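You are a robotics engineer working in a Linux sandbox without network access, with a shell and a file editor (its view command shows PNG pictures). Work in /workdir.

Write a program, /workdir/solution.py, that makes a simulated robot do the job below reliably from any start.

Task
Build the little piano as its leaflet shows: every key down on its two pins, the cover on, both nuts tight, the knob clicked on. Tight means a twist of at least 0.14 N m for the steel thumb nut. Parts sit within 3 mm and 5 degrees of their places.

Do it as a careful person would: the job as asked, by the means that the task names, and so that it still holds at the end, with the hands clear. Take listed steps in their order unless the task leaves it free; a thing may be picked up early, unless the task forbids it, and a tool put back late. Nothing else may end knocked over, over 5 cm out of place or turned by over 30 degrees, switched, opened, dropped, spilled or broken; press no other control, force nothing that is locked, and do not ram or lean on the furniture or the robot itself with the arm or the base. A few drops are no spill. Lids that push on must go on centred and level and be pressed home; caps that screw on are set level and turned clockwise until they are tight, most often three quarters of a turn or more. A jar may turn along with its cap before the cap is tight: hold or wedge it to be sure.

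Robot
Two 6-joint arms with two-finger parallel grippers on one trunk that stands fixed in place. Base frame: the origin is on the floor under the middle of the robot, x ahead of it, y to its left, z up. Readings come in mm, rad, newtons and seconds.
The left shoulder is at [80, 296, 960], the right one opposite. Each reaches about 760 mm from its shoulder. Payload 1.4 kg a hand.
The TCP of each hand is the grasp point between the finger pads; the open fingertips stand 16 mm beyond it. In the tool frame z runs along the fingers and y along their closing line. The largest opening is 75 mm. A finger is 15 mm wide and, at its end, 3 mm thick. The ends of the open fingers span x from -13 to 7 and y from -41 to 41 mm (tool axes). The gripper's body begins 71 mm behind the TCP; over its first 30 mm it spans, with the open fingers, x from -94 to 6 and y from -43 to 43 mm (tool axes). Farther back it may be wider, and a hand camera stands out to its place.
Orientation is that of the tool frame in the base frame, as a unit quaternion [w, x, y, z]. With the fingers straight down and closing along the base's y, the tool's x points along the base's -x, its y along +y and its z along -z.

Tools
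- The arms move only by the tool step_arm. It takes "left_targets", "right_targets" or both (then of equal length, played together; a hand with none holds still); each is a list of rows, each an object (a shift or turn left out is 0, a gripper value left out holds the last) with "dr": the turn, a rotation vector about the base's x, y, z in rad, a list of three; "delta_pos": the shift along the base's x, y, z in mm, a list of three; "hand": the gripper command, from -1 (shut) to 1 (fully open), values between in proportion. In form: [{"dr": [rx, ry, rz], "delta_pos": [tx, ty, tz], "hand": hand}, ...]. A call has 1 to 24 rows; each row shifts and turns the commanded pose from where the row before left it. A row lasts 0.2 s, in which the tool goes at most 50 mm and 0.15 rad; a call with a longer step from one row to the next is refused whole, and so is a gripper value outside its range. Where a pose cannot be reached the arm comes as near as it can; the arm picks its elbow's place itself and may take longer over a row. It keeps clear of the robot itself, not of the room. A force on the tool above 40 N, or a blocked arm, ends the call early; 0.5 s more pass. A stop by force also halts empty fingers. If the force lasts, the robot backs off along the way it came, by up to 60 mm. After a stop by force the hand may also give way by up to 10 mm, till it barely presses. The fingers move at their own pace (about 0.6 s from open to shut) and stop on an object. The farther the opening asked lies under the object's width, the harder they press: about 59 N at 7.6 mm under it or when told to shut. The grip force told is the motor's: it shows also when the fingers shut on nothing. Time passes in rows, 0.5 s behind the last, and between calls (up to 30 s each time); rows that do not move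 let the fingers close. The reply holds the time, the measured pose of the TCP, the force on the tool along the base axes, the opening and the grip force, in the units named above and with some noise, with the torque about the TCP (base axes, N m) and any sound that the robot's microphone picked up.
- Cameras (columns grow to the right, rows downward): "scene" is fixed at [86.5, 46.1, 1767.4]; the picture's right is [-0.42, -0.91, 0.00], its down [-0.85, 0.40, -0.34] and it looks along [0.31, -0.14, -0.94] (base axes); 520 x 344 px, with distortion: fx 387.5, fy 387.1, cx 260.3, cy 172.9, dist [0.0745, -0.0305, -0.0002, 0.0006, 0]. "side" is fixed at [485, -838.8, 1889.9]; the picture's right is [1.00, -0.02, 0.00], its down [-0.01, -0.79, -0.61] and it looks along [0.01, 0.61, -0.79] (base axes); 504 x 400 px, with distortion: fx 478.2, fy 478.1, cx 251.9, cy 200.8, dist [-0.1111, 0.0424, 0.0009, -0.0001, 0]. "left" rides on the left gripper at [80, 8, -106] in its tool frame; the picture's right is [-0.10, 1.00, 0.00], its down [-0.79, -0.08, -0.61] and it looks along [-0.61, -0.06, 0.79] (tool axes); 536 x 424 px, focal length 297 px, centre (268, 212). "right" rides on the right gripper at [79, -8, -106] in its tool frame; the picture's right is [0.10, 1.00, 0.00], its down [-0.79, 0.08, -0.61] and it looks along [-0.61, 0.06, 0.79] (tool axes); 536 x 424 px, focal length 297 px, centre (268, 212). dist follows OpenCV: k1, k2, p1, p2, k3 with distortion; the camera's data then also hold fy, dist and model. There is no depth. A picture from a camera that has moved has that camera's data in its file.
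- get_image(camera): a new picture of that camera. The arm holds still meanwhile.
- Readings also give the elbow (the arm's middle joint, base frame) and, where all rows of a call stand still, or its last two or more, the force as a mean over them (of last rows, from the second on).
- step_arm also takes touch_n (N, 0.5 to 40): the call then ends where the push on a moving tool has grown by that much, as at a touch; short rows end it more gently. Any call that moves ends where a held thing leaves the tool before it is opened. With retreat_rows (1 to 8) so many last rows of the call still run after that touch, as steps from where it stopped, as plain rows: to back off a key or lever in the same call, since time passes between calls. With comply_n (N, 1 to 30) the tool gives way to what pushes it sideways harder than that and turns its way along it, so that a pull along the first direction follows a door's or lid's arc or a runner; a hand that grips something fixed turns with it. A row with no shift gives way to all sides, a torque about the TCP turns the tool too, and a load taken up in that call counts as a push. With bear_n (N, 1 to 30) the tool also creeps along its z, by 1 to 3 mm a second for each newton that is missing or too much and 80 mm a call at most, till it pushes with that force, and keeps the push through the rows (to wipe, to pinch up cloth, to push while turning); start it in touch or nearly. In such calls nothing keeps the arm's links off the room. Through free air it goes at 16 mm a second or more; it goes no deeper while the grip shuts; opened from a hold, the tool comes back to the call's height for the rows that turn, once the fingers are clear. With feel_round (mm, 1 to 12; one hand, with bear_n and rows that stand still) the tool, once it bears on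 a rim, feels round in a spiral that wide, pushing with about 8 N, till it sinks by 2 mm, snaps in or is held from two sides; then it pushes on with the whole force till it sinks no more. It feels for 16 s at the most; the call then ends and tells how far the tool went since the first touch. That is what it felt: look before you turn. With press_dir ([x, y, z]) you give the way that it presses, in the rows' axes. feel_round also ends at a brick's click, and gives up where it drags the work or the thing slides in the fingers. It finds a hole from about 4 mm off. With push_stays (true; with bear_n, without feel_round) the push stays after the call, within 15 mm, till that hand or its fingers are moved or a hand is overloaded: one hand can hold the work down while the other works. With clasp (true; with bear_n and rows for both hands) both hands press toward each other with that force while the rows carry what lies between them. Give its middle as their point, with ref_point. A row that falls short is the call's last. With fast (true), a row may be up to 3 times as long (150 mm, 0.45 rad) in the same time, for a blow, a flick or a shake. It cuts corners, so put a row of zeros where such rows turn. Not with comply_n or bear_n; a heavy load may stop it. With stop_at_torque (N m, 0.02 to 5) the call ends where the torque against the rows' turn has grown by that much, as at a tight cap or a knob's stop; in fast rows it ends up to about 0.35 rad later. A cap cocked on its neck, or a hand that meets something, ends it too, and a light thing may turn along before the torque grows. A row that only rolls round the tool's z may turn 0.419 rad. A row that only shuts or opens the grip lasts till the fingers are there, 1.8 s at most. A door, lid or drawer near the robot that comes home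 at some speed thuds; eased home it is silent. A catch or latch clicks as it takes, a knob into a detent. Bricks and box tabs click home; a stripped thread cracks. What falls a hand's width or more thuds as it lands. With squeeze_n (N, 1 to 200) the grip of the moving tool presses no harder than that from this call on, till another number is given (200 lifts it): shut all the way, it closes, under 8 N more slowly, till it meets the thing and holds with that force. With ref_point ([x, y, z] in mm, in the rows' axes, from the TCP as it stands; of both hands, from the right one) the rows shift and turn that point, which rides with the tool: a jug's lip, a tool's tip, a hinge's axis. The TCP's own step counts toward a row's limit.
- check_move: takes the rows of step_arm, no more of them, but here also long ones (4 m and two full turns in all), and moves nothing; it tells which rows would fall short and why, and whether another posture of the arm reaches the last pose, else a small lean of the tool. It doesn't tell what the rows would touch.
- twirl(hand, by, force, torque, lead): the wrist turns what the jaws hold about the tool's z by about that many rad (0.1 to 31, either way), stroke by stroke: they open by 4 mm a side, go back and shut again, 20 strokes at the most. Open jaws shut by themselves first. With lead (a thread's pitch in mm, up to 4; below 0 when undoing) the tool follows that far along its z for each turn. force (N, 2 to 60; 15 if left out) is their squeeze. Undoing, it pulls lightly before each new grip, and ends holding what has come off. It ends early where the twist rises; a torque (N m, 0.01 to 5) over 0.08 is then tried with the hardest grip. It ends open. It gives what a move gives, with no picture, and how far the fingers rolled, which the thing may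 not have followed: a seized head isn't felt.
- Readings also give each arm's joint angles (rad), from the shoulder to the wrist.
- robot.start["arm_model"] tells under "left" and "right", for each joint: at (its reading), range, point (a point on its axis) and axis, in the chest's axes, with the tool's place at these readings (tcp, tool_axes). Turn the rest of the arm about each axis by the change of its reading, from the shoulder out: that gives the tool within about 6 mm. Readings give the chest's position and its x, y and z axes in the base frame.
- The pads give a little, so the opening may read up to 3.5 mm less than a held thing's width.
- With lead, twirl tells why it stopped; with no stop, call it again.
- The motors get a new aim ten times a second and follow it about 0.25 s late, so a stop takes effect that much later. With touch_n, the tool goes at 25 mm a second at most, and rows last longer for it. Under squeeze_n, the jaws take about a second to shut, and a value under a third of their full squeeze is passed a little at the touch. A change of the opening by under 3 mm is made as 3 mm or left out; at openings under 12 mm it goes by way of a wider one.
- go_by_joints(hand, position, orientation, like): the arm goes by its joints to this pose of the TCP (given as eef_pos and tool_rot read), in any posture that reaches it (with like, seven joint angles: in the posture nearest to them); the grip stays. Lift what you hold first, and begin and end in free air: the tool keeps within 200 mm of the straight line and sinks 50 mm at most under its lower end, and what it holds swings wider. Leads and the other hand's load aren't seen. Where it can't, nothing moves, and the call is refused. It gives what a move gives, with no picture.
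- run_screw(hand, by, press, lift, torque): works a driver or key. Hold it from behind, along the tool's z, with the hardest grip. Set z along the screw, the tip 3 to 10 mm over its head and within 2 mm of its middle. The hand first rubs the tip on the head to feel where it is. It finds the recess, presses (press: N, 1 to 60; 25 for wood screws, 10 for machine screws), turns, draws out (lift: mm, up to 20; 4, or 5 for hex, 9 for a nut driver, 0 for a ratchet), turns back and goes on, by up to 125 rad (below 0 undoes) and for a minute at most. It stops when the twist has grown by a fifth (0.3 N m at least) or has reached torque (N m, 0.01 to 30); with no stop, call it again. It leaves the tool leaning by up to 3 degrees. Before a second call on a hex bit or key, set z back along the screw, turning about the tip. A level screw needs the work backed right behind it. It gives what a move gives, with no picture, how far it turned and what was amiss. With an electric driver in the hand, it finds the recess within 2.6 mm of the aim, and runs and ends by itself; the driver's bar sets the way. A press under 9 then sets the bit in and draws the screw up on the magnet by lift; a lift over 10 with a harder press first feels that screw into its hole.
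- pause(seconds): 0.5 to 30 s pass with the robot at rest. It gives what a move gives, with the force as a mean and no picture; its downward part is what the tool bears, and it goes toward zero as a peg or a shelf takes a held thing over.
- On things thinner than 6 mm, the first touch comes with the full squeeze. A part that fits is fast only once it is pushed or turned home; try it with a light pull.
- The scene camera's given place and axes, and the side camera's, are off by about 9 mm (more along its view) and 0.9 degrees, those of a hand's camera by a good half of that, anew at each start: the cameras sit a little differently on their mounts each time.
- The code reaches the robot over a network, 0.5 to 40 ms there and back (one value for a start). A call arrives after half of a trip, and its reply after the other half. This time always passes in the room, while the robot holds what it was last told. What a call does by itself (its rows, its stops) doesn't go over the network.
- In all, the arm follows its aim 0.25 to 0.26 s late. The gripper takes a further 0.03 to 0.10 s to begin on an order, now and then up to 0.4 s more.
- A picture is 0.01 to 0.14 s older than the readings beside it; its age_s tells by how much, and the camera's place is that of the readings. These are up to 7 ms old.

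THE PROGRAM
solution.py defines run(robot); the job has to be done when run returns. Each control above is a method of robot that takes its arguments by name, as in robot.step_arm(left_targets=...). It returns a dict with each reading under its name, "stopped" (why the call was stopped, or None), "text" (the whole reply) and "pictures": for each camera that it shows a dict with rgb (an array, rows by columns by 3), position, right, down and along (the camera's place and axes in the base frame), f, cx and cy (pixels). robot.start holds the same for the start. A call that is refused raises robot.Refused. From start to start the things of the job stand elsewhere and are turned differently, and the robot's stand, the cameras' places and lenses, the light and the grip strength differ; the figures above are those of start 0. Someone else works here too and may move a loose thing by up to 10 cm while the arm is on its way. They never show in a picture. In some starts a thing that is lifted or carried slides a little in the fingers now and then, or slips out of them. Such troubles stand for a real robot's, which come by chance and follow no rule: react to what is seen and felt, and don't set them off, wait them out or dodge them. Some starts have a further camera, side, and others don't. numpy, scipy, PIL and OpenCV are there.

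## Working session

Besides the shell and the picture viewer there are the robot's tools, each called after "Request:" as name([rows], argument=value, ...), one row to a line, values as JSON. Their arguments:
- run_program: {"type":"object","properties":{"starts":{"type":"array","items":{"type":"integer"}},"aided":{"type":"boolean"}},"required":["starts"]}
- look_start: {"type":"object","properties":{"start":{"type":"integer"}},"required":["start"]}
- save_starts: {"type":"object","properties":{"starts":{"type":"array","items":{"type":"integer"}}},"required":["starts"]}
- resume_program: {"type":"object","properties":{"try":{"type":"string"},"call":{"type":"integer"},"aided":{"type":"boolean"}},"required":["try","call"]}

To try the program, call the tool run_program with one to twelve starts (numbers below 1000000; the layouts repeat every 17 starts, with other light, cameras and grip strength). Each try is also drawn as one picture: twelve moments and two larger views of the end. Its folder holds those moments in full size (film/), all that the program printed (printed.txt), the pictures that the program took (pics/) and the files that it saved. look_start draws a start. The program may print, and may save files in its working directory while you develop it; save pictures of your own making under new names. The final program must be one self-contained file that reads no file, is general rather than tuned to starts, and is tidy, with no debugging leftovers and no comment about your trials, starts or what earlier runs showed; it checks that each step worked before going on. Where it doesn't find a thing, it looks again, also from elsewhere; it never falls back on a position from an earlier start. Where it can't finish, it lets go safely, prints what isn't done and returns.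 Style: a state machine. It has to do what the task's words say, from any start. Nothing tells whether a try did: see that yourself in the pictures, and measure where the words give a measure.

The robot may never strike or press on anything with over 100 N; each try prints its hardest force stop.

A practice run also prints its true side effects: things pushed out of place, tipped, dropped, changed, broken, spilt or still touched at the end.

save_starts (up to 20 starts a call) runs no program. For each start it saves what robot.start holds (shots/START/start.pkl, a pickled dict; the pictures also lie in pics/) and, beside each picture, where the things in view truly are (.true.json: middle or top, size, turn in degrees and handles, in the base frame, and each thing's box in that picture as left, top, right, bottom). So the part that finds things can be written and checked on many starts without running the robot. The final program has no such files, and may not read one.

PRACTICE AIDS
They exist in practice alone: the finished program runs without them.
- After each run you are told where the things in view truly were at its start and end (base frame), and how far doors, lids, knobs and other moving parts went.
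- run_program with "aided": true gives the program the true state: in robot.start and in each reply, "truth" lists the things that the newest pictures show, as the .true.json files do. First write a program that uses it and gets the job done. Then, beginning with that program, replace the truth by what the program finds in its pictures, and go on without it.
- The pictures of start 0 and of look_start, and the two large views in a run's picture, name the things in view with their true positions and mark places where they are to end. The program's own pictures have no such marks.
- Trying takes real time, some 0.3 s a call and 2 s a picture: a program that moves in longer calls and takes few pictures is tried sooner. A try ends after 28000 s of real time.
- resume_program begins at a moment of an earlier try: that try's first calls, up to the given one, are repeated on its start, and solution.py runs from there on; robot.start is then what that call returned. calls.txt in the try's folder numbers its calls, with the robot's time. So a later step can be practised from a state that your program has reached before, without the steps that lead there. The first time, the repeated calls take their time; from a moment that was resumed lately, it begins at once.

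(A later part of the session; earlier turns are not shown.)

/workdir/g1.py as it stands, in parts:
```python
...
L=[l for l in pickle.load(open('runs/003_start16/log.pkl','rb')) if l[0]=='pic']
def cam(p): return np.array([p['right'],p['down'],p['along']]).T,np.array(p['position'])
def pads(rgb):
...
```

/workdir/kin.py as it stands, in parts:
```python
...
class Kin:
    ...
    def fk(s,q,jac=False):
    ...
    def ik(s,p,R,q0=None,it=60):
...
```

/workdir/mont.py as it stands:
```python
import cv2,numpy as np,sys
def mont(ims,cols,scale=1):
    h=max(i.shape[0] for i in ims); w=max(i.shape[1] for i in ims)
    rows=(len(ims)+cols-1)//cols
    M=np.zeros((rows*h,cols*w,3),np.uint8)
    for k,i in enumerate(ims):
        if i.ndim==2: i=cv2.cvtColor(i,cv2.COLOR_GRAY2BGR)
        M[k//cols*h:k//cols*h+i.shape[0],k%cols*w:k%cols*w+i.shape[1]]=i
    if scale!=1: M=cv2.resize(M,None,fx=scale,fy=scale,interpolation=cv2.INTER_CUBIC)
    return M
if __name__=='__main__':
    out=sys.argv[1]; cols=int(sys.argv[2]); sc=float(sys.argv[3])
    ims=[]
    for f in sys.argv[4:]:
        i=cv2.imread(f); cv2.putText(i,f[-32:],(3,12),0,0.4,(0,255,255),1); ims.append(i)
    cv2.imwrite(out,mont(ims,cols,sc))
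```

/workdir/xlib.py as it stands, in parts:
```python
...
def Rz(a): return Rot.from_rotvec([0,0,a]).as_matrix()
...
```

View /workdir/v/a.png

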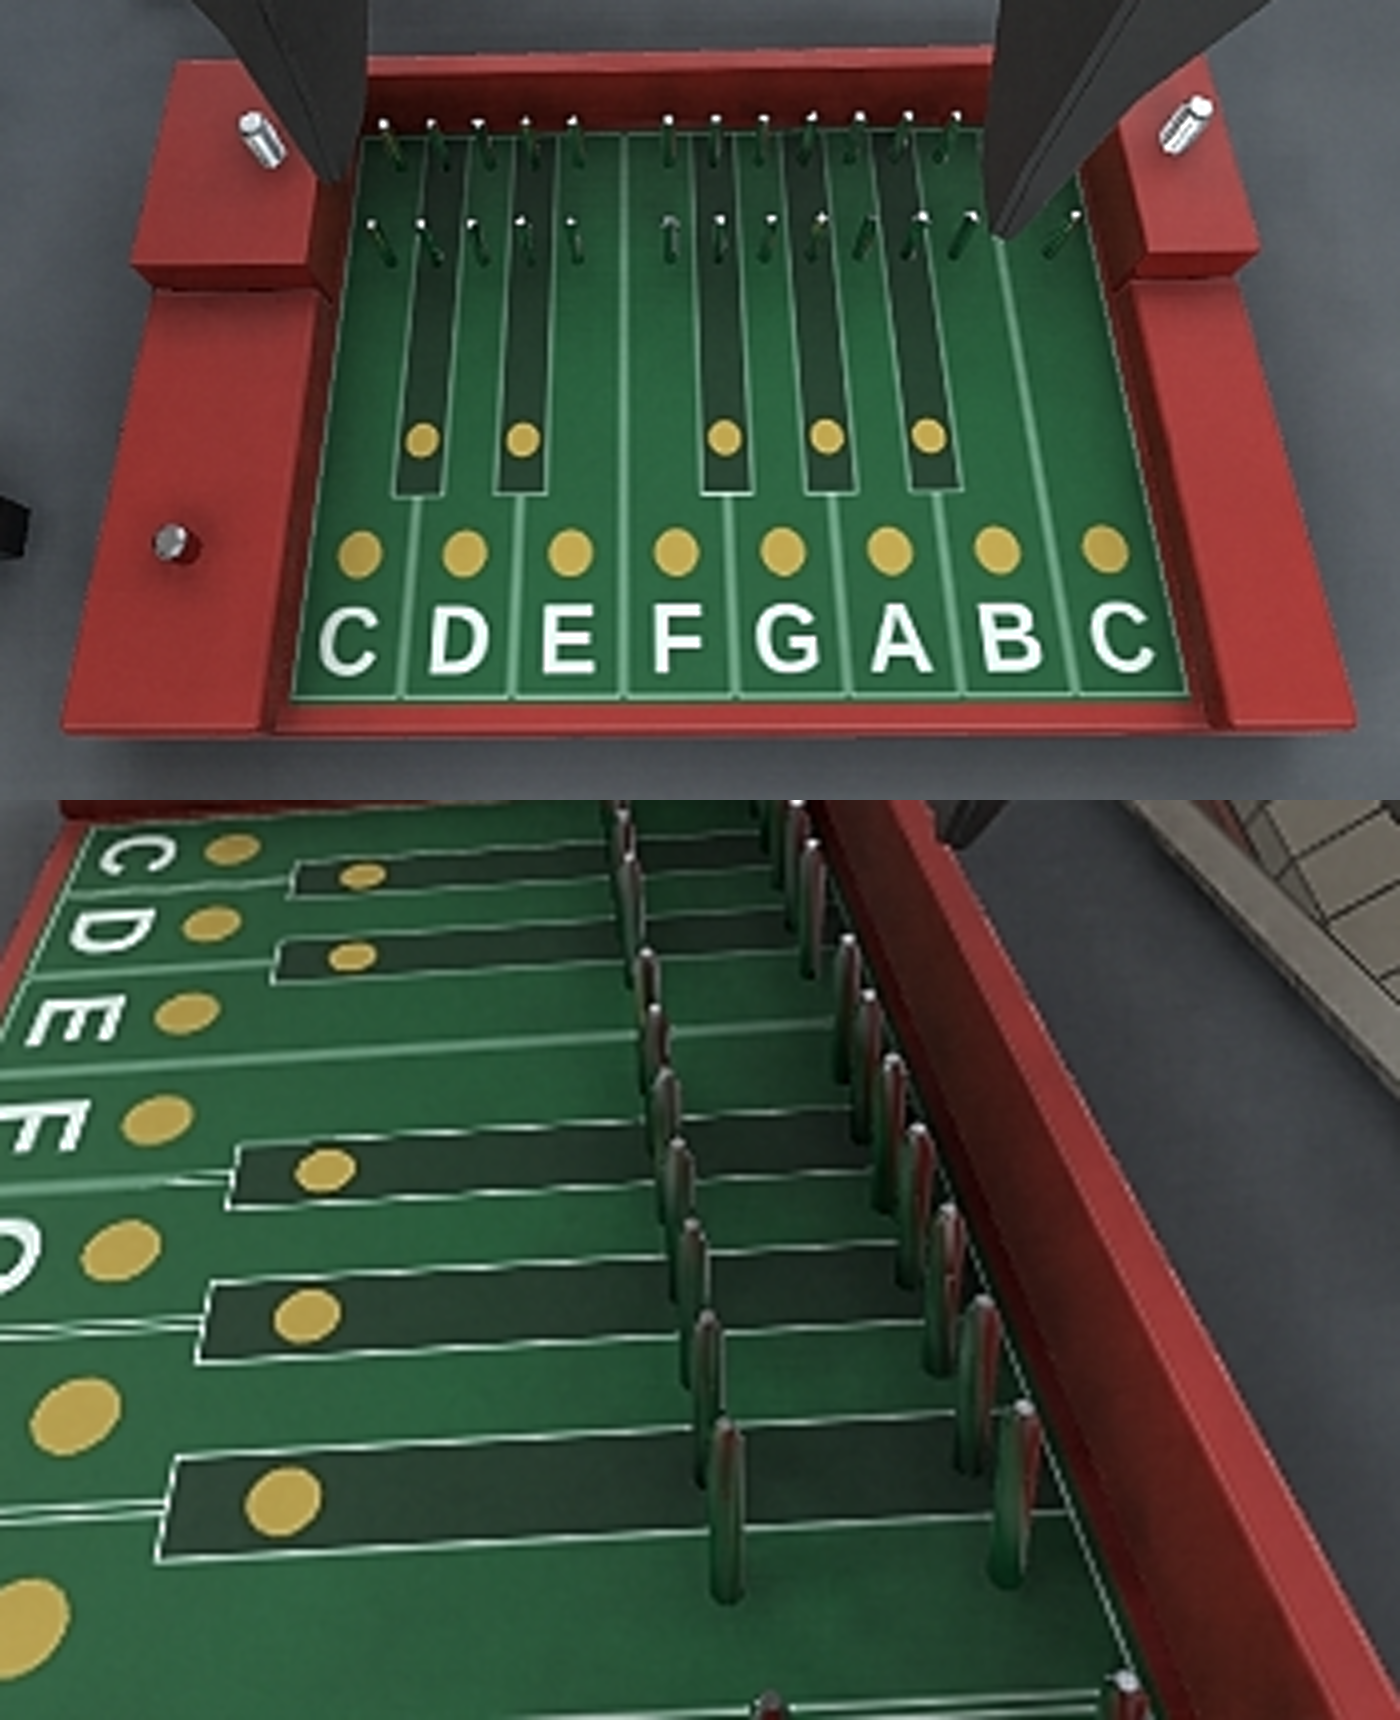

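```bash
cd /workdir; cat > g2.py <<'E'
from g1 import *
# board frame: origin between white pads, z=0 on board
def model(g,pitch=21.):
    return np.array([[(i-3.5)*pitch,0,0] for i in range(8)]+[[(i-3)*pitch,g,0] for i in (0,1,3,4,5)])
def proj(X,R,t,f,c=(268,212)):
    Y=(X-t)@R; return Y[:,:2]/Y[:,2:]*f+c
Rb=Rz(np.radians(-88+3.9)); tb=np.array([480,-371,752.])+Rz(np.radians(-88))@[23,-7.3,0]
obs=[]
for k,l in enumerate(L[:52]):
    p=l[2];d=pads(p['rgb'])
    if len(d)<6: print(k,len(d));continue
    R,t=cam(p);R=Rb.T@R;t=Rb.T@(t-tb)
    rays=np.c_[(d[:,0]-268)/p['f'],(d[:,1]-212)/p['f'],np.ones(len(d))]@R.T
    W=(t+rays*((0-t[2])/rays[:,2])[:,None])[:,:2]
    M=model(23.5)[:,:2];best=None
    for i in range(len(W)):
      for j in range(13):
        for a in np.radians(np.arange(-8,9,2)):
          for s in (0.85,0.9,0.95,1,1.05):
            V=(W-W[i])@Rz(a)[:2,:2].T*s+M[j]; D=np.linalg.norm(V[:,None]-M[None],axis=2)
            sc=np.minimum(D.min(1),5).sum()+0.05*np.linalg.norm(W[i]-M[j])
            if best is None or sc<best[0]: best=(sc,D.argmin(1),D.min(1)<5)
    obs.append((k,d[best[2],:2],best[1][best[2]],R,t))
def res(x):
    r=[];M=model(x[0]);M[8:,0]+=x[2:7]
    for n,(k,d,ids,R,t) in enumerate(obs):
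        v=x[7+6*n:13+6*n]
        r.append((proj(M[ids],Rot.from_rotvec(v[:3]).as_matrix()@R,t+v[3:],x[1],(267.5,211.5))-d).ravel())
    return np.concatenate(r)
s=least_squares(res,np.r_[23.5,297.2,np.zeros(5+6*len(obs))],loss='soft_l1',f_scale=0.3)
print(s.x[:7],np.median(np.abs(s.fun)))
P={}
for n,(k,d,ids,R,t) in enumerate(obs):
    v=s.x[7+6*n:13+6*n];P[k]=(Rot.from_rotvec(v[:3]).as_matrix()@R,t+v[3:]); print(k,len(d),np.degrees(v[:3]),v[3:]) if k<18 else 0
pickle.dump(P,open('P16.pkl','wb'))
def ortho(k,z=0,x0=-130,x1=120,y0=-45,y1=115,sc=6):
    X,Y=np.meshgrid(np.arange(x0,x1,1/sc),np.arange(y1,y0,-1/sc))
    uv=proj(np.c_[X.ravel(),Y.ravel(),np.full(X.size,z)],*P[k],s.x[1],(267.5,211.5)).astype(np.float32)
    im=cv2.remap(L[k][2]['rgb'][...,::-1],uv[:,0].reshape(X.shape),uv[:,1].reshape(X.shape),cv2.INTER_CUBIC)
    for x in range(x0,x1,10): cv2.line(im,((x-x0)*sc,0),((x-x0)*sc,12),(0,255,255)); cv2.putText(im,str(x),((x-x0)*sc-8,24),0,0.35,(0,255,255))
    for y in range(y0+5,y1,10): cv2.line(im,(0,(y1-y)*sc),(12,(y1-y)*sc),(0,255,255)); cv2.putText(im,str(y),(14,(y1-y)*sc+4),0,0.35,(0,255,255))
    return im
cv2.imwrite('v/a.png',ortho(12))
E
python3 g2.py
```

```text
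1 5
2 0
3 0
4 0
5 0
7 4
51 4
[ 22.32  297.021  -0.005  -0.017  -0.01   -0.01   -0.011] 0.017212144134624907
0 13 [-7.453  1.712  0.412] [ 9.143 34.542 -2.591]
6 6 [-5.926  0.481  0.291] [15.574 25.77  -4.096]
8 12 [-6.979  2.617  0.462] [  7.973  29.323 -13.503]
9 7 [-6.119  2.725  0.763] [ 5.227 47.266 -1.898]
10 6 [-5.375  2.684  0.539] [12.651 41.959 -9.475]
11 13 [-4.958  1.171  0.641] [16.96  33.125 -9.382]
12 13 [-5.715  1.388  0.366] [ 9.573 36.658  1.055]
13 11 [-6.256  2.966  0.695] [12.71  34.972 -2.901]
14 13 [-9.087  2.104  0.517] [ 4.572 28.49  -5.559]
15 13 [-6.116  1.384  0.356] [ 7.66  36.178  0.764]
16 13 [-6.146  1.396  0.387] [ 6.75  35.933  0.857]
17 13 [-6.144  1.427  0.388] [ 6.763 35.997  0.78 ]
```

View /workdir/v/a.png

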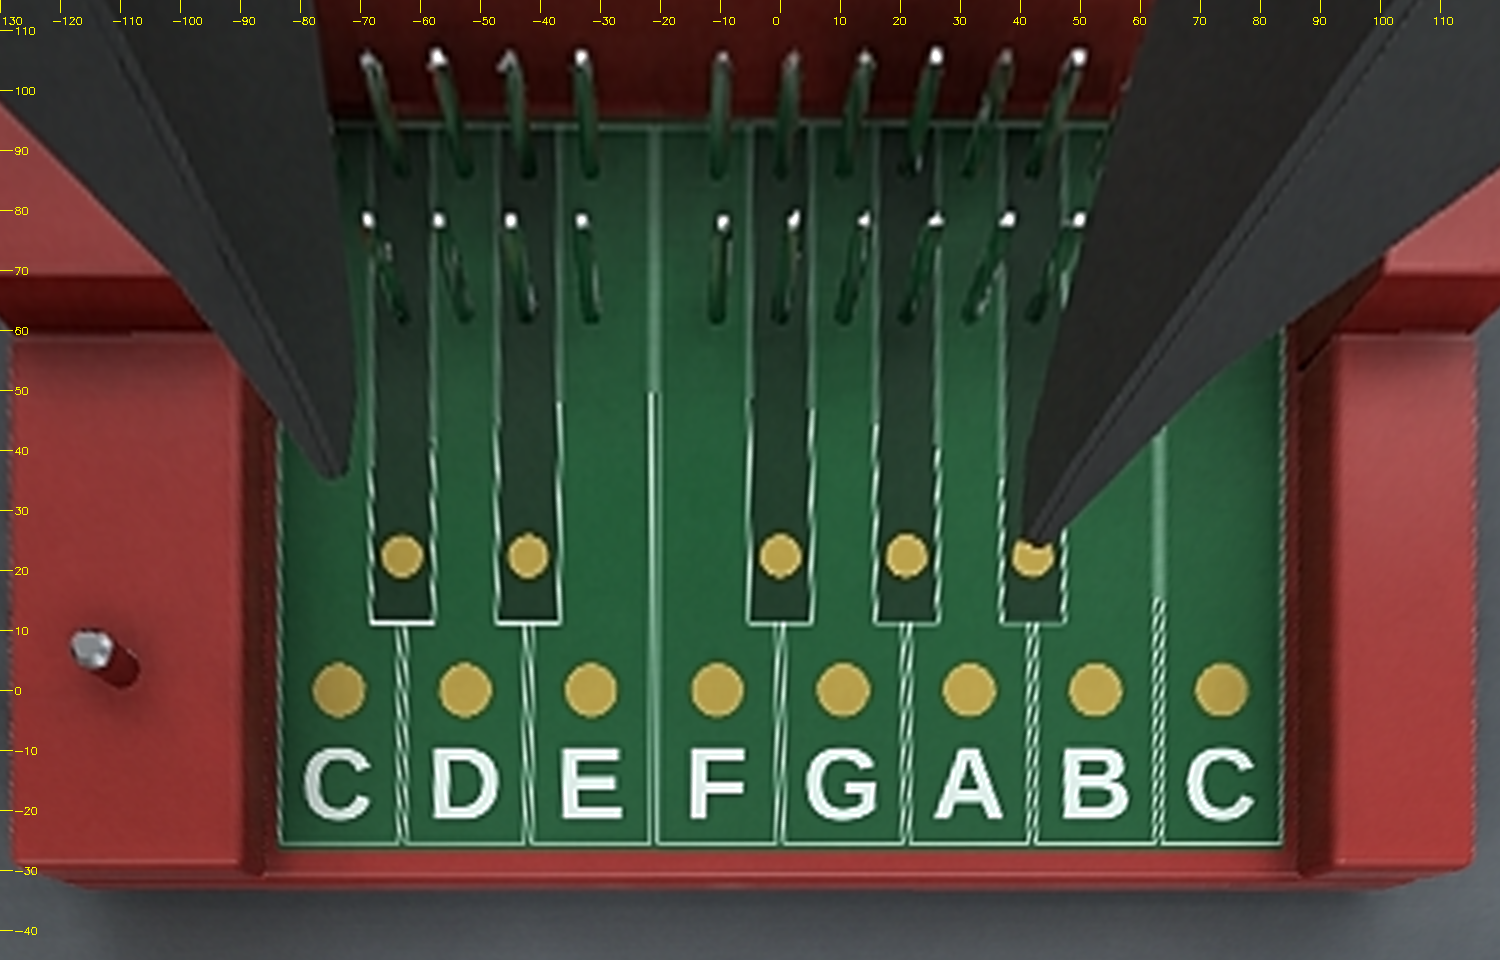

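```bash
cd /workdir; cat > efit.py <<'E'
import cv2,numpy as np,pickle
from scipy.optimize import least_squares
from scipy.ndimage import map_coordinates
from scipy.spatial.transform import Rotation as Rot
from mont import mont
np.set_printoptions(suppress=True,linewidth=200,precision=2)
F=297.15;C0=np.array([267.5,211.5])
def proj(X,R,t):
    Y=(X-t)@R; return Y[:,:2]/Y[:,2:]*F+C0
def hidden(X,eye,boxes,m=0.4):
    h=np.zeros(len(X),bool);d=eye-X;d[np.abs(d)<1e-9]=1e-9
    for lo,hi in boxes:
        a=(np.array(lo)+m-X)/d;b=(np.array(hi)-m-X)/d
        t0=np.minimum(a,b).max(1);t1=np.maximum(a,b).min(1)
        h|=(t1>np.maximum(t0,0))&(t0<1)
    return h
def seg(a,b,n):
    a=np.array(a,float);b=np.array(b,float);s=np.linspace(0.08,0.92,n)[:,None]
    return a+s*(b-a),np.tile((b-a)/np.linalg.norm(b-a),(n,1))
def circ(c,r,n=16):
    a=np.arange(n)*2*np.pi/n
    return np.array(c)+r*np.c_[np.cos(a),np.sin(a),0*a],np.c_[-np.sin(a),np.cos(a),0*a]
def cat(l): return np.vstack([a for a,b in l]),np.vstack([b for a,b in l])
def search(img,uv,nrm,rad):
    s=np.arange(-rad-1,rad+1.01,0.25)
    pts=uv[:,None]+s[None,:,None]*nrm[:,None]
    tg=np.c_[-nrm[:,1],nrm[:,0]]
    pr=sum(cv2.remap(img,(pts+k*tg[:,None])[...,0].astype(np.float32),(pts+k*tg[:,None])[...,1].astype(np.float32),cv2.INTER_LINEAR) for k in(-1,0,1))/3
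    g=np.linalg.norm(pr[:,6:]-pr[:,:-6],axis=2);s=s[3:-3]
    g=cv2.GaussianBlur(g,(7,1),1.5)
    i=(g*np.exp(-0.5*(s/rad)**2))[:,1:-1].argmax(1)+1;k=np.arange(len(g))
    for _ in range(4): i=np.clip(i+(g[k,np.minimum(i+1,len(s)-1)]>g[k,i]).astype(int)-(g[k,i-1]>g[k,i]).astype(int),1,len(s)-2)
    a,b,c=g[k,i-1],g[k,i],g[k,i+1]
    off=s[i]+0.25*np.clip(0.5*(a-c)/np.minimum(a-2*b+c,-1e-6),-1,1)
    return off,np.where((b>=a)&(b>=c),b,0)
def fit(model,par,views,free,rads=(6,4,3,2,2),pose=False,thr=10,mask=None):
    """views: [rgb,R,t]; model(par,eye)->(P,T,boxes)"""
    par=dict(par)
    for rad in rads:
        obs=[]
        for rgb,R,t in views:
            P,T,B=model(par,t);uv=proj(P,R,t);tg=proj(P+0.1*T,R,t)-uv;ln=np.linalg.norm(tg,axis=1);tg/=ln[:,None];n=np.c_[tg[:,1],-tg[:,0]]
            ok=~hidden(P,t,B)&(((P-t)@R)[:,2]>20)&(uv[:,0]>8)&(uv[:,0]<528)&(uv[:,1]>8)&(uv[:,1]<416)
            if mask is not None: ok&=mask[np.clip(uv[:,1].astype(int),0,423),np.clip(uv[:,0].astype(int),0,535)]==0
            off,g=search(rgb.astype(np.float32),uv,n,rad);ok&=g>thr
            obs.append((ok,(uv+off[:,None]*n)[ok],n[ok]))
        def unpack(x):
            p=dict(par);p.update(zip(free,x));V=[]
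            for k,(rgb,R,t) in enumerate(views):
                if pose:
                    v=x[len(free)+6*k:len(free)+6*k+6];D=Rot.from_rotvec(v[:3]/100).as_matrix();R=D@R;t=D@t+v[3:]
                V.append([rgb,R,t])
            return p,V
        def res(x):
            p,V=unpack(x)
            return np.concatenate([((proj(model(p,t)[0][ok],R,t)-e)*n).sum(1) for (rgb,R,t),(ok,e,n) in zip(V,obs)]+[0.03*(x-x0)])
        x0=np.r_[[par[k] for k in free],np.zeros(6*len(views) if pose else 0)]
        s=least_squares(res,x0,loss='cauchy',f_scale=0.12*rad,max_nfev=15);par,views=unpack(s.x)
    print({k:round(float(par[k]),2) for k in free},'med',np.median(np.abs(s.fun)).round(3))
    return par,views
def draw(model,par,v,sc=2,crop=False):
    rgb,R,t=v;im=cv2.resize(rgb[...,::-1],None,fx=sc,fy=sc,interpolation=cv2.INTER_CUBIC)
    P,T,B=model(par,t);ok=~hidden(P,t,B)&(((P-t)@R)[:,2]>20);uv=(proj(P[ok],R,t)+0.5)*sc-0.5
    for u in uv:
        if np.abs(u).max()<5000: cv2.circle(im,(int(u[0]*16),int(u[1]*16)),16,(0,255,0),-1,cv2.LINE_AA,4)
    if crop:
        a=np.maximum(uv.min(0)-10*sc,0).astype(int);b=(uv.max(0)+10*sc).astype(int);im=im[a[1]:b[1],a[0]:b[0]]
    return cv2.rotate(im,cv2.ROTATE_180)
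def prism(poly,z0,z1,bottom=True,n=None):
    l=[]
    for k,(a,b) in enumerate(zip(poly,poly[1:]+poly[:1])):
        m=n[k] if n else 12
        l.append(seg((*a,z1),(*b,z1),m)); l.append(seg((*a,z0),(*a,z1),4))
        if bottom: l.append(seg((*a,z0),(*b,z0),m))
    return l
def cyl(c,r,z0,z1,eye,n=5):
    d=eye[:2]-np.array(c);D=np.linalg.norm(d);a0=np.arctan2(d[1],d[0]);da=np.arccos(min(r/D,1))
    return [seg((c[0]+r*np.cos(a),c[1]+r*np.sin(a),z0),(c[0]+r*np.cos(a),c[1]+r*np.sin(a),z1),n) for a in(a0-da,a0+da)]
E
cat > g3.py <<'E'
from efit import *
L=[l for l in pickle.load(open('runs/003_start16/log.pkl','rb')) if l[0]=='pic'];PP=pickle.load(open('P16.pkl','rb'))
ims=np.array([l[2]['rgb'] for l in L[:14]+L[52:]]).astype(float)
mask=cv2.dilate(cv2.morphologyEx(((ims.max(-1)-ims.min(-1)).max(0)<32).astype(np.uint8),cv2.MORPH_OPEN,np.ones((3,3))),np.ones((9,9)))
rect=lambda x0,x1,y0,y1:[(x0,y0),(x1,y0),(x1,y1),(x0,y1)]
def case(p,eye):
    g=type('g',(),p);l=[];B=[]
    for x0,x1,xt0,xt1 in((g.xl,g.xli,g.xl,g.xlt),(g.xri,g.xr,g.xrt,g.xr)):
        l+=prism(rect(x0,x1,g.yf,g.yt),0,g.zc,False)[:3]+prism(rect(x0,x1,g.yf,g.yt),0,g.zc,False)[-2:]+prism(rect(xt0,xt1,g.yt,g.yb),g.zc,g.zt,False)
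        B+=[((x0,g.yf,0),(x1,g.yb,g.zc)),((xt0,g.yt,0),(xt1,g.yb,g.zt))]
    l+=[seg((g.xli,g.yb,g.zw),(g.xri,g.yb,g.zw),30),seg((g.xli,g.yw,g.zw),(g.xri,g.yw,g.zw),30)]
    B+=[((g.xl,g.yw,0),(g.xr,g.yb,g.zw)),((g.xl,g.yf,g.z0),(g.xr,g.yb,0))]
    r=rect(g.xl,g.xr,g.yf,g.yb)
    l+=[seg((*a,g.z0),(*b,g.z0),30) for a,b in zip(r,r[1:]+r[:1])]+[seg((g.xli,g.yf,g.zb),(g.xri,g.yf,g.zb),30)]
    for c in((g.s1,g.sy),(g.s2,g.sy)): l+=cyl(c,g.sr,g.zt+2,g.sz-1,eye,8)+[circ((*c,g.sz),g.srt,10)]
    l+=cyl((g.kx,g.ky),g.kr,g.zc+1,g.kz-1,eye)+[circ((g.kx,g.ky,g.kz),g.krt,10)]
    return (*cat(l),B)
par=dict(xl=-122,xli=-85,xlt=-85,xri=85,xrt=85,xr=108,yf=-31,yt=53,yb=103,yw=97,zc=12,zt=24,zw=24,z0=-12,zb=0,s1=-97,s2=97,sy=78,sr=3,srt=2.5,sz=41,kx=-104,ky=0,kr=3,krt=2.5,kz=22)
V=[[L[k][2]['rgb'],*PP[k]] for k in(0,6,8,9,10,11,12,13,14)]
if __name__=='__main__':
    par,V=fit(case,par,V,list(par),rads=(8,8,6,4,3,2,2),mask=mask)
    pickle.dump(par,open('casepar.pkl','wb'))
    cv2.imwrite('v/a.png',mont([draw(case,par,V[k],2)[300:] for k in(0,1,2,3,4,7)],2,0.9))
E
python3 g3.py
```

```text
{'xl': -121.67, 'xli': -85.47, 'xlt': -85.3, 'xri': 85.71, 'xrt': 85.31, 'xr': 107.6, 'yf': -30.87, 'yt': 52.54, 'yb': 102.08, 'yw': 97.42, 'zc': 11.2, 'zt': 23.58, 'zw': 23.61, 'z0': -10.71, 'zb': -1.34, 's1': -95.3, 's2': 96.65, 'sy': 78.06, 'sr': 2.05, 'srt': 2.02, 'sz': 37.8, 'kx': -104.02, 'ky': -0.78, 'kr': 2.84, 'krt': 2.78, 'kz': 20.63} med 0.18
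```

View /workdir/v/a.png

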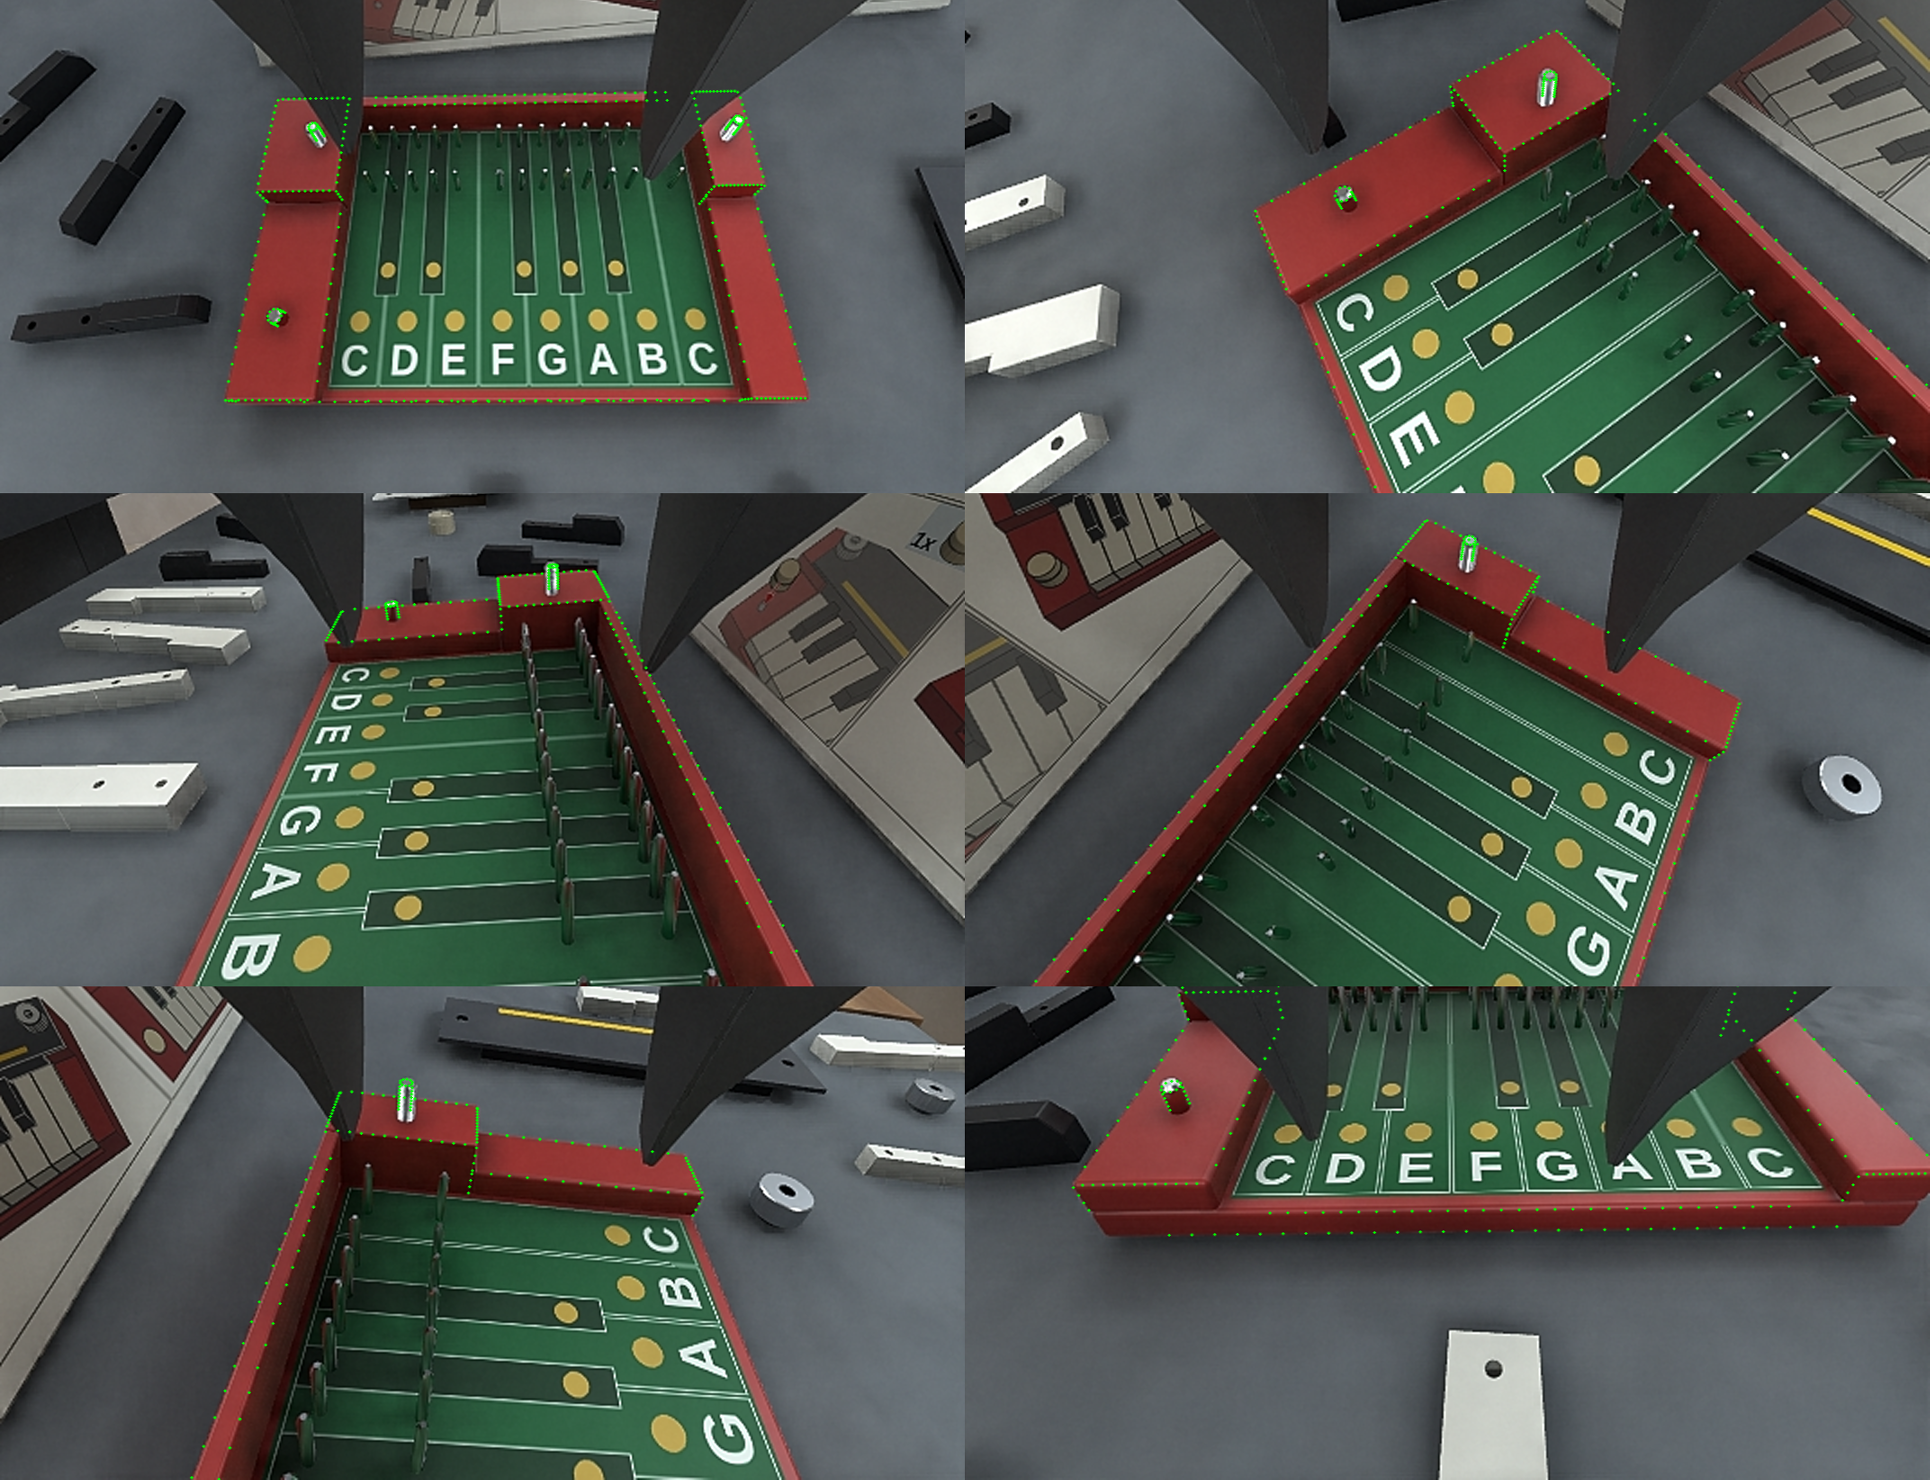

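```bash
cd /workdir; cat > g4.py <<'E'
import pickle
from kin import *
from xlib import *
np.set_printoptions(precision=2)
L=[l for l in pickle.load(open('runs/003_start16/log.pkl','rb')) if l[0]=='pic'];PP=pickle.load(open('P16.pkl','rb'))
K=Kin(pickle.load(open('shots/16/start.pkl','rb')),'right')
Rb=Rz(np.radians(-88));tb=np.array([480,-371,752.4])+Rb@[7,-35.6,0]
for k,(R,t) in PP.items():
    p=L[k][2];o=L[k][3];q=np.array(o['right_joint angles'])[K.idx]
    Rc=np.array([p['right'],p['down'],p['along']]).T;tc=np.array(p['position'])
    pf,Rf=K.fk(q)
    Rm=Rf.T@Rc;tm=Rf.T@(tc-pf)
    Rw=Rb@R;tw=Rb@t+tb
    Rt=Rw@Rm.T;pt=tw-Rt@tm
    K.rng=np.array([[-9,9]]*6)
    qq,e=K.ik(pt,Rt,q)
    print(k,q,'dq',np.degrees(qq-q),'dp',pt-pf,'fk',(pf-o['right_eef_pos']).round(1))
print(Rm,tm)
E
python3 g4.py
```

```text
0 [-0.16  0.83  0.98  1.33  1.57 -0.16] dq [  0.66   8.14 -10.37   9.86  -0.29   4.13] dp [ -7.25  10.08 -11.64] fk [0.1 0.2 0. ]
6 [ 0.08  0.76  1.37  1.    1.57 -0.96] dq [-0.35  5.27 -7.    7.62 -0.69  3.23] dp [-7.8   0.37 -6.75] fk [ 0.3  0.3 -0.3]
8 [-0.29  0.87  1.17  1.22  1.16 -1.89] dq [ 0.6   5.41 -7.38  7.66 -0.74  4.34] dp [-8.35  8.73 -7.79] fk [ 0.5 -0.2 -0.1]
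9 [-0.36  1.02  0.9   1.22  1.57  0.68] dq [  1.51  11.89 -19.99  14.77  -0.22   4.63] dp [ 4.4  14.9  -8.36] fk [ 0.2  0.4 -0.1]
10 [-0.28  0.8   1.3   0.95  1.9   1.28] dq [  0.48   8.77 -12.81  11.3   -0.62   4.06] dp [  4.15   5.54 -13.45] fk [-0.   0.2  0. ]
11 [-0.02  0.77  1.37  1.    2.    1.54] dq [ -0.53   7.85 -11.47   9.87  -0.85   2.94] dp [  4.21  -1.7  -10.73] fk [-0.1  0.5 -0.3]
12 [-0.16  0.75  1.39  0.99  1.58 -0.16] dq [ 0.92  6.02 -8.02  7.89 -0.3   4.44] dp [-1.23 10.92 -6.07] fk [ 0.3 -0.2 -0.1]
13 [-0.2   0.44  2.05  0.31  1.5  -0.19] dq [ 1.32  5.93 -6.37  6.94  0.02  4.7 ] dp [ -0.65  12.27 -14.1 ] fk [0.  0.  0.2]
14 [-0.15  0.96  1.01  1.15  1.57 -0.15] dq [ 0.88  8.18 -9.6  10.72 -0.38  4.23] dp [-16.67  13.62 -16.68] fk [-0.  -0.  -0.2]
15 [-0.15  0.97  1.    1.17  1.57 -0.15] dq [  0.66   8.48 -13.26  11.03  -0.29   4.18] dp [-2.8   9.59 -6.72] fk [ 0.7 -0.2  0.7]
16 [-0.15  0.98  0.97  1.18  1.57 -0.15] dq [  0.74   8.64 -13.64  11.28  -0.26   4.24] dp [-3.16 10.26 -6.75] fk [ 0.3 -0.1  0.3]
17 [-0.15  0.98  0.97  1.18  1.57 -0.15] dq [  0.73   8.74 -13.82  11.37  -0.3    4.22] dp [-3.13 10.3  -6.81] fk [-0.2  0.4 -0.5]
18 [-0.15  0.99  0.95  1.19  1.57 -0.15] dq [  0.7    8.79 -14.03  11.47  -0.3    4.21] dp [-3.26 10.14 -6.61] fk [ 0.  -0.2 -0. ]
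19 [-0.15  0.99  0.95  1.19  1.57 -0.15] dq [  0.69   8.89 -14.11  11.54  -0.3    4.2 ] dp [-3.42 10.07 -6.96] fk [-0.  -0.3  0.5]
20 [-0.15  0.99  0.94  1.19  1.57 -0.15] dq [  0.71   9.17 -14.6   11.82  -0.29   4.21] dp [-3.4  10.21 -7.27] fk [ 0.2 -0.3  0.6]
21 [-0.15  0.99  0.95  1.19  1.57 -0.15] dq [  0.71   8.64 -13.6   11.27  -0.29   4.2 ] dp [-4.13 10.3  -7.21] fk [0.1 0.  0.2]
22 [-0.15  0.99  0.95  1.19  1.57 -0.15] dq [  0.71   8.46 -13.28  11.13  -0.32   4.2 ] dp [-4.28 10.36 -6.84] fk [-0.3 -0.1 -0.5]
23 [-0.15  0.99  0.96  1.19  1.57 -0.15] dq [  0.72   8.67 -13.58  11.3   -0.31   4.19] dp [-4.01 10.34 -7.11] fk [-0.5  0.1 -0.2]
24 [-0.15  0.99  0.97  1.18  1.57 -0.15] dq [  0.71   8.6  -13.34  11.17  -0.27   4.21] dp [-4.09 10.15 -7.43] fk [-0.2 -0.3 -0.3]
25 [-0.15  0.99  0.98  1.18  1.57 -0.15] dq [  0.76   8.71 -13.56  11.28  -0.31   4.22] dp [-3.54 10.59 -7.26] fk [-0.1  0.2  0.3]
26 [-0.15  0.98  0.99  1.17  1.57 -0.15] dq [  0.74   8.61 -13.36  11.19  -0.29   4.21] dp [-3.5  10.39 -7.17] fk [ 0.2 -0.2 -0.2]
27 [-0.15  0.98  1.    1.17  1.57 -0.15] dq [  0.73   8.41 -12.99  11.01  -0.31   4.19] dp [-3.63 10.3  -6.98] fk [-0.5  0.  -0.4]
28 [-0.14  0.98  1.    1.17  1.57 -0.15] dq [  0.68   8.63 -13.45  11.3   -0.33   4.18] dp [-3.38  9.95 -6.81] fk [-0.2 -0.1 -0.2]
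29 [-0.14  0.98  1.    1.17  1.57 -0.15] dq [  0.68   8.7  -13.54  11.34  -0.3    4.19] dp [-3.39  9.88 -6.99] fk [-0.1  0.2 -0.1]
30 [-0.14  0.98  1.    1.17  1.57 -0.15] dq [  0.66   8.56 -13.31  11.14  -0.33   4.16] dp [-3.23  9.72 -6.93] fk [ 0.1  0.2 -0.4]
31 [-0.14  0.98  1.    1.17  1.57 -0.14] dq [  0.67   8.41 -13.03  11.01  -0.3    4.17] dp [-3.6   9.78 -6.89] fk [-0.4  0.  -0.2]
32 [-0.14  0.97  1.    1.17  1.57 -0.14] dq [  0.64   8.72 -13.51  11.24  -0.3    4.16] dp [-3.12  9.48 -7.3 ] fk [0.2 0.5 0.1]
33 [-0.14  0.97  1.    1.17  1.57 -0.14] dq [  0.64   8.47 -13.11  11.    -0.29   4.16] dp [-3.32  9.48 -7.12] fk [ 0.4 -0.2  0. ]
34 [-0.14  0.97  1.    1.17  1.57 -0.14] dq [  0.77   8.25 -12.75  10.8   -0.3    4.2 ] dp [-3.44 10.55 -6.82] fk [-0.4 -0.4 -0.1]
35 [-0.14  0.97  1.    1.17  1.57 -0.14] dq [  0.81   8.54 -13.36  11.15  -0.3    4.2 ] dp [-2.88 10.79 -6.69] fk [-0.3 -0.  -0.4]
36 [-0.14  0.97  1.    1.17  1.57 -0.14] dq [  0.9    8.66 -13.52  11.24  -0.29   4.23] dp [-2.75 11.52 -6.98] fk [0.1 0.4 0.2]
37 [-0.14  0.97  1.    1.17  1.57 -0.14] dq [  0.96   8.7  -13.59  11.28  -0.3    4.25] dp [-2.61 11.96 -6.94] fk [-0.2  0.7 -0.3]
38 [-0.14  0.97  1.    1.17  1.57 -0.14] dq [  1.01   8.45 -13.17  11.08  -0.32   4.29] dp [-2.95 12.5  -6.66] fk [-0.5  0.6 -0.5]
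39 [-0.14  0.97  0.99  1.17  1.57 -0.14] dq [  0.96   8.68 -13.53  11.27  -0.28   4.26] dp [-3.  12.  -7.1] fk [-0.1  0.1  0.1]
40 [-0.14  0.97  0.99  1.18  1.57 -0.14] dq [  0.97   8.44 -13.23  11.02  -0.28   4.25] dp [-2.79 12.03 -6.66] fk [-0.   0.2 -0.2]
41 [-0.14  0.97  0.99  1.18  1.57 -0.14] dq [  0.97   8.72 -13.53  11.17  -0.27   4.26] dp [-2.8  12.01 -7.52] fk [ 0.4  0.3 -0.2]
42 [-0.14  0.97  0.99  1.18  1.57 -0.14] dq [  0.95   8.32 -12.89  10.81  -0.29   4.25] dp [-3.16 12.   -7.03] fk [-0.   0.4 -0.1]
43 [-0.14  0.97  0.98  1.18  1.57 -0.14] dq [  0.97   8.67 -13.49  11.2   -0.29   4.25] dp [-2.98 12.09 -7.2 ] fk [ 0.4  0.3 -0.3]
44 [-0.14  0.97  0.98  1.19  1.57 -0.14] dq [  0.93   8.69 -13.63  11.27  -0.34   4.21] dp [-2.82 11.86 -6.78] fk [-0.   0.3 -0.4]
45 [-0.14  0.97  0.98  1.19  1.57 -0.14] dq [  0.93   8.61 -13.47  11.19  -0.33   4.21] dp [-3.01 11.88 -6.75] fk [-0.2  0.4 -0.5]
46 [-0.14  0.97  0.98  1.19  1.57 -0.14] dq [  0.94   8.72 -13.67  11.35  -0.32   4.23] dp [-3.05 11.97 -6.74] fk [-0.2  0.4 -0.4]
47 [-0.14  0.97  0.98  1.19  1.57 -0.14] dq [  0.96   8.82 -13.83  11.48  -0.3    4.25] dp [-3.02 12.07 -6.84] fk [-0.2  0.5 -0.1]
48 [-0.14  0.97  0.99  1.18  1.57 -0.14] dq [  0.97   8.59 -13.42  11.23  -0.27   4.27] dp [-3.18 12.07 -6.77] fk [ 0.3  0.6 -0.1]
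49 [-0.14  0.97  0.99  1.18  1.57 -0.14] dq [  0.96   8.44 -13.21  11.08  -0.29   4.25] dp [-3.12 12.01 -6.56] fk [0.6 0.5 0.2]
50 [-0.14  0.97  1.    1.17  1.57 -0.14] dq [  0.99   8.3  -12.93  10.87  -0.29   4.28] dp [-2.86 12.22 -6.61] fk [-0.1  0.  -0.1]
[[ 0.1  -0.79 -0.61]
 [ 1.    0.08  0.06]
 [ 0.   -0.61  0.79]] [  79.14   -7.71 -106.97]
```

```bash
cd /workdir; cat > t2.py <<'E'
import pickle
from kin import *
from xlib import *
for s,h in((0,'left'),(16,'right'),(5,'left')):
    st=pickle.load(open(f'shots/{s}/start.pkl','rb'))
    K=Kin(st,h)
    p,R,J,P=K.fk(np.array([0,0,np.pi/2,np.pi/2,np.pi/2,0]),True)
    print(h,p,'\n',R,'\n',np.c_[P,J[3:].T])
E
python3 t2.py; python3 - <<'E'
import cv2
from mont import mont
ims=[cv2.resize(cv2.imread(f'/workdir/shots/{s}/pics/000_side.png'),None,fx=1.25,fy=1.25,interpolation=cv2.INTER_CUBIC) for s in (1,3,9,14,15,2)]
cv2.imwrite('/workdir/v/a.png',mont(ims,3))
E
```

```text
left [ 281.102  299.942 1043.756] 
 [[-1.  0.  0.]
 [ 0.  1. -0.]
 [-0. -0. -1.]] 
 [[  60.1    299.9    919.1      0.       0.      -1.   ]
 [  80.124  299.916  960.       0.       1.       0.   ]
 [  80.086  299.88  1223.977    0.       1.       0.   ]
 [ 325.071  299.808 1284.051    0.       1.       0.   ]
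 [ 364.57   299.912 1209.992    1.      -0.       0.   ]
 [ 325.125  299.893 1174.75    -0.       0.       1.   ]]
right [ 281.022 -299.85  1043.683] 
 [[-1.  0. -0.]
 [ 0.  1.  0.]
 [ 0.  0. -1.]] 
 [[  60.    -299.9    919.1      0.       0.       1.   ]
 [  80.049 -299.905  960.       0.       1.       0.   ]
 [  80.02  -299.872 1224.043    0.       1.      -0.   ]
 [ 325.023 -299.927 1284.016    0.       1.      -0.   ]
 [ 364.548 -299.923 1209.998   -1.       0.       0.   ]
 [ 325.062 -299.903 1174.709   -0.       0.      -1.   ]]
left [ 280.976  299.778 1043.54 ] 
 [[-1.  0. -0.]
 [ 0.  1. -0.]
 [ 0. -0. -1.]] 
 [[  60.     299.8    918.9      0.       0.      -1.   ]
 [  79.99   299.798  959.8      0.       1.       0.   ]
 [  80.006  299.803 1223.842    0.       1.       0.   ]
 [ 325.033  299.732 1283.842    0.       1.      -0.   ]
 [ 364.472  299.779 1209.806    1.      -0.      -0.   ]
 [ 324.992  299.775 1174.54     0.       0.       1.   ]]
```

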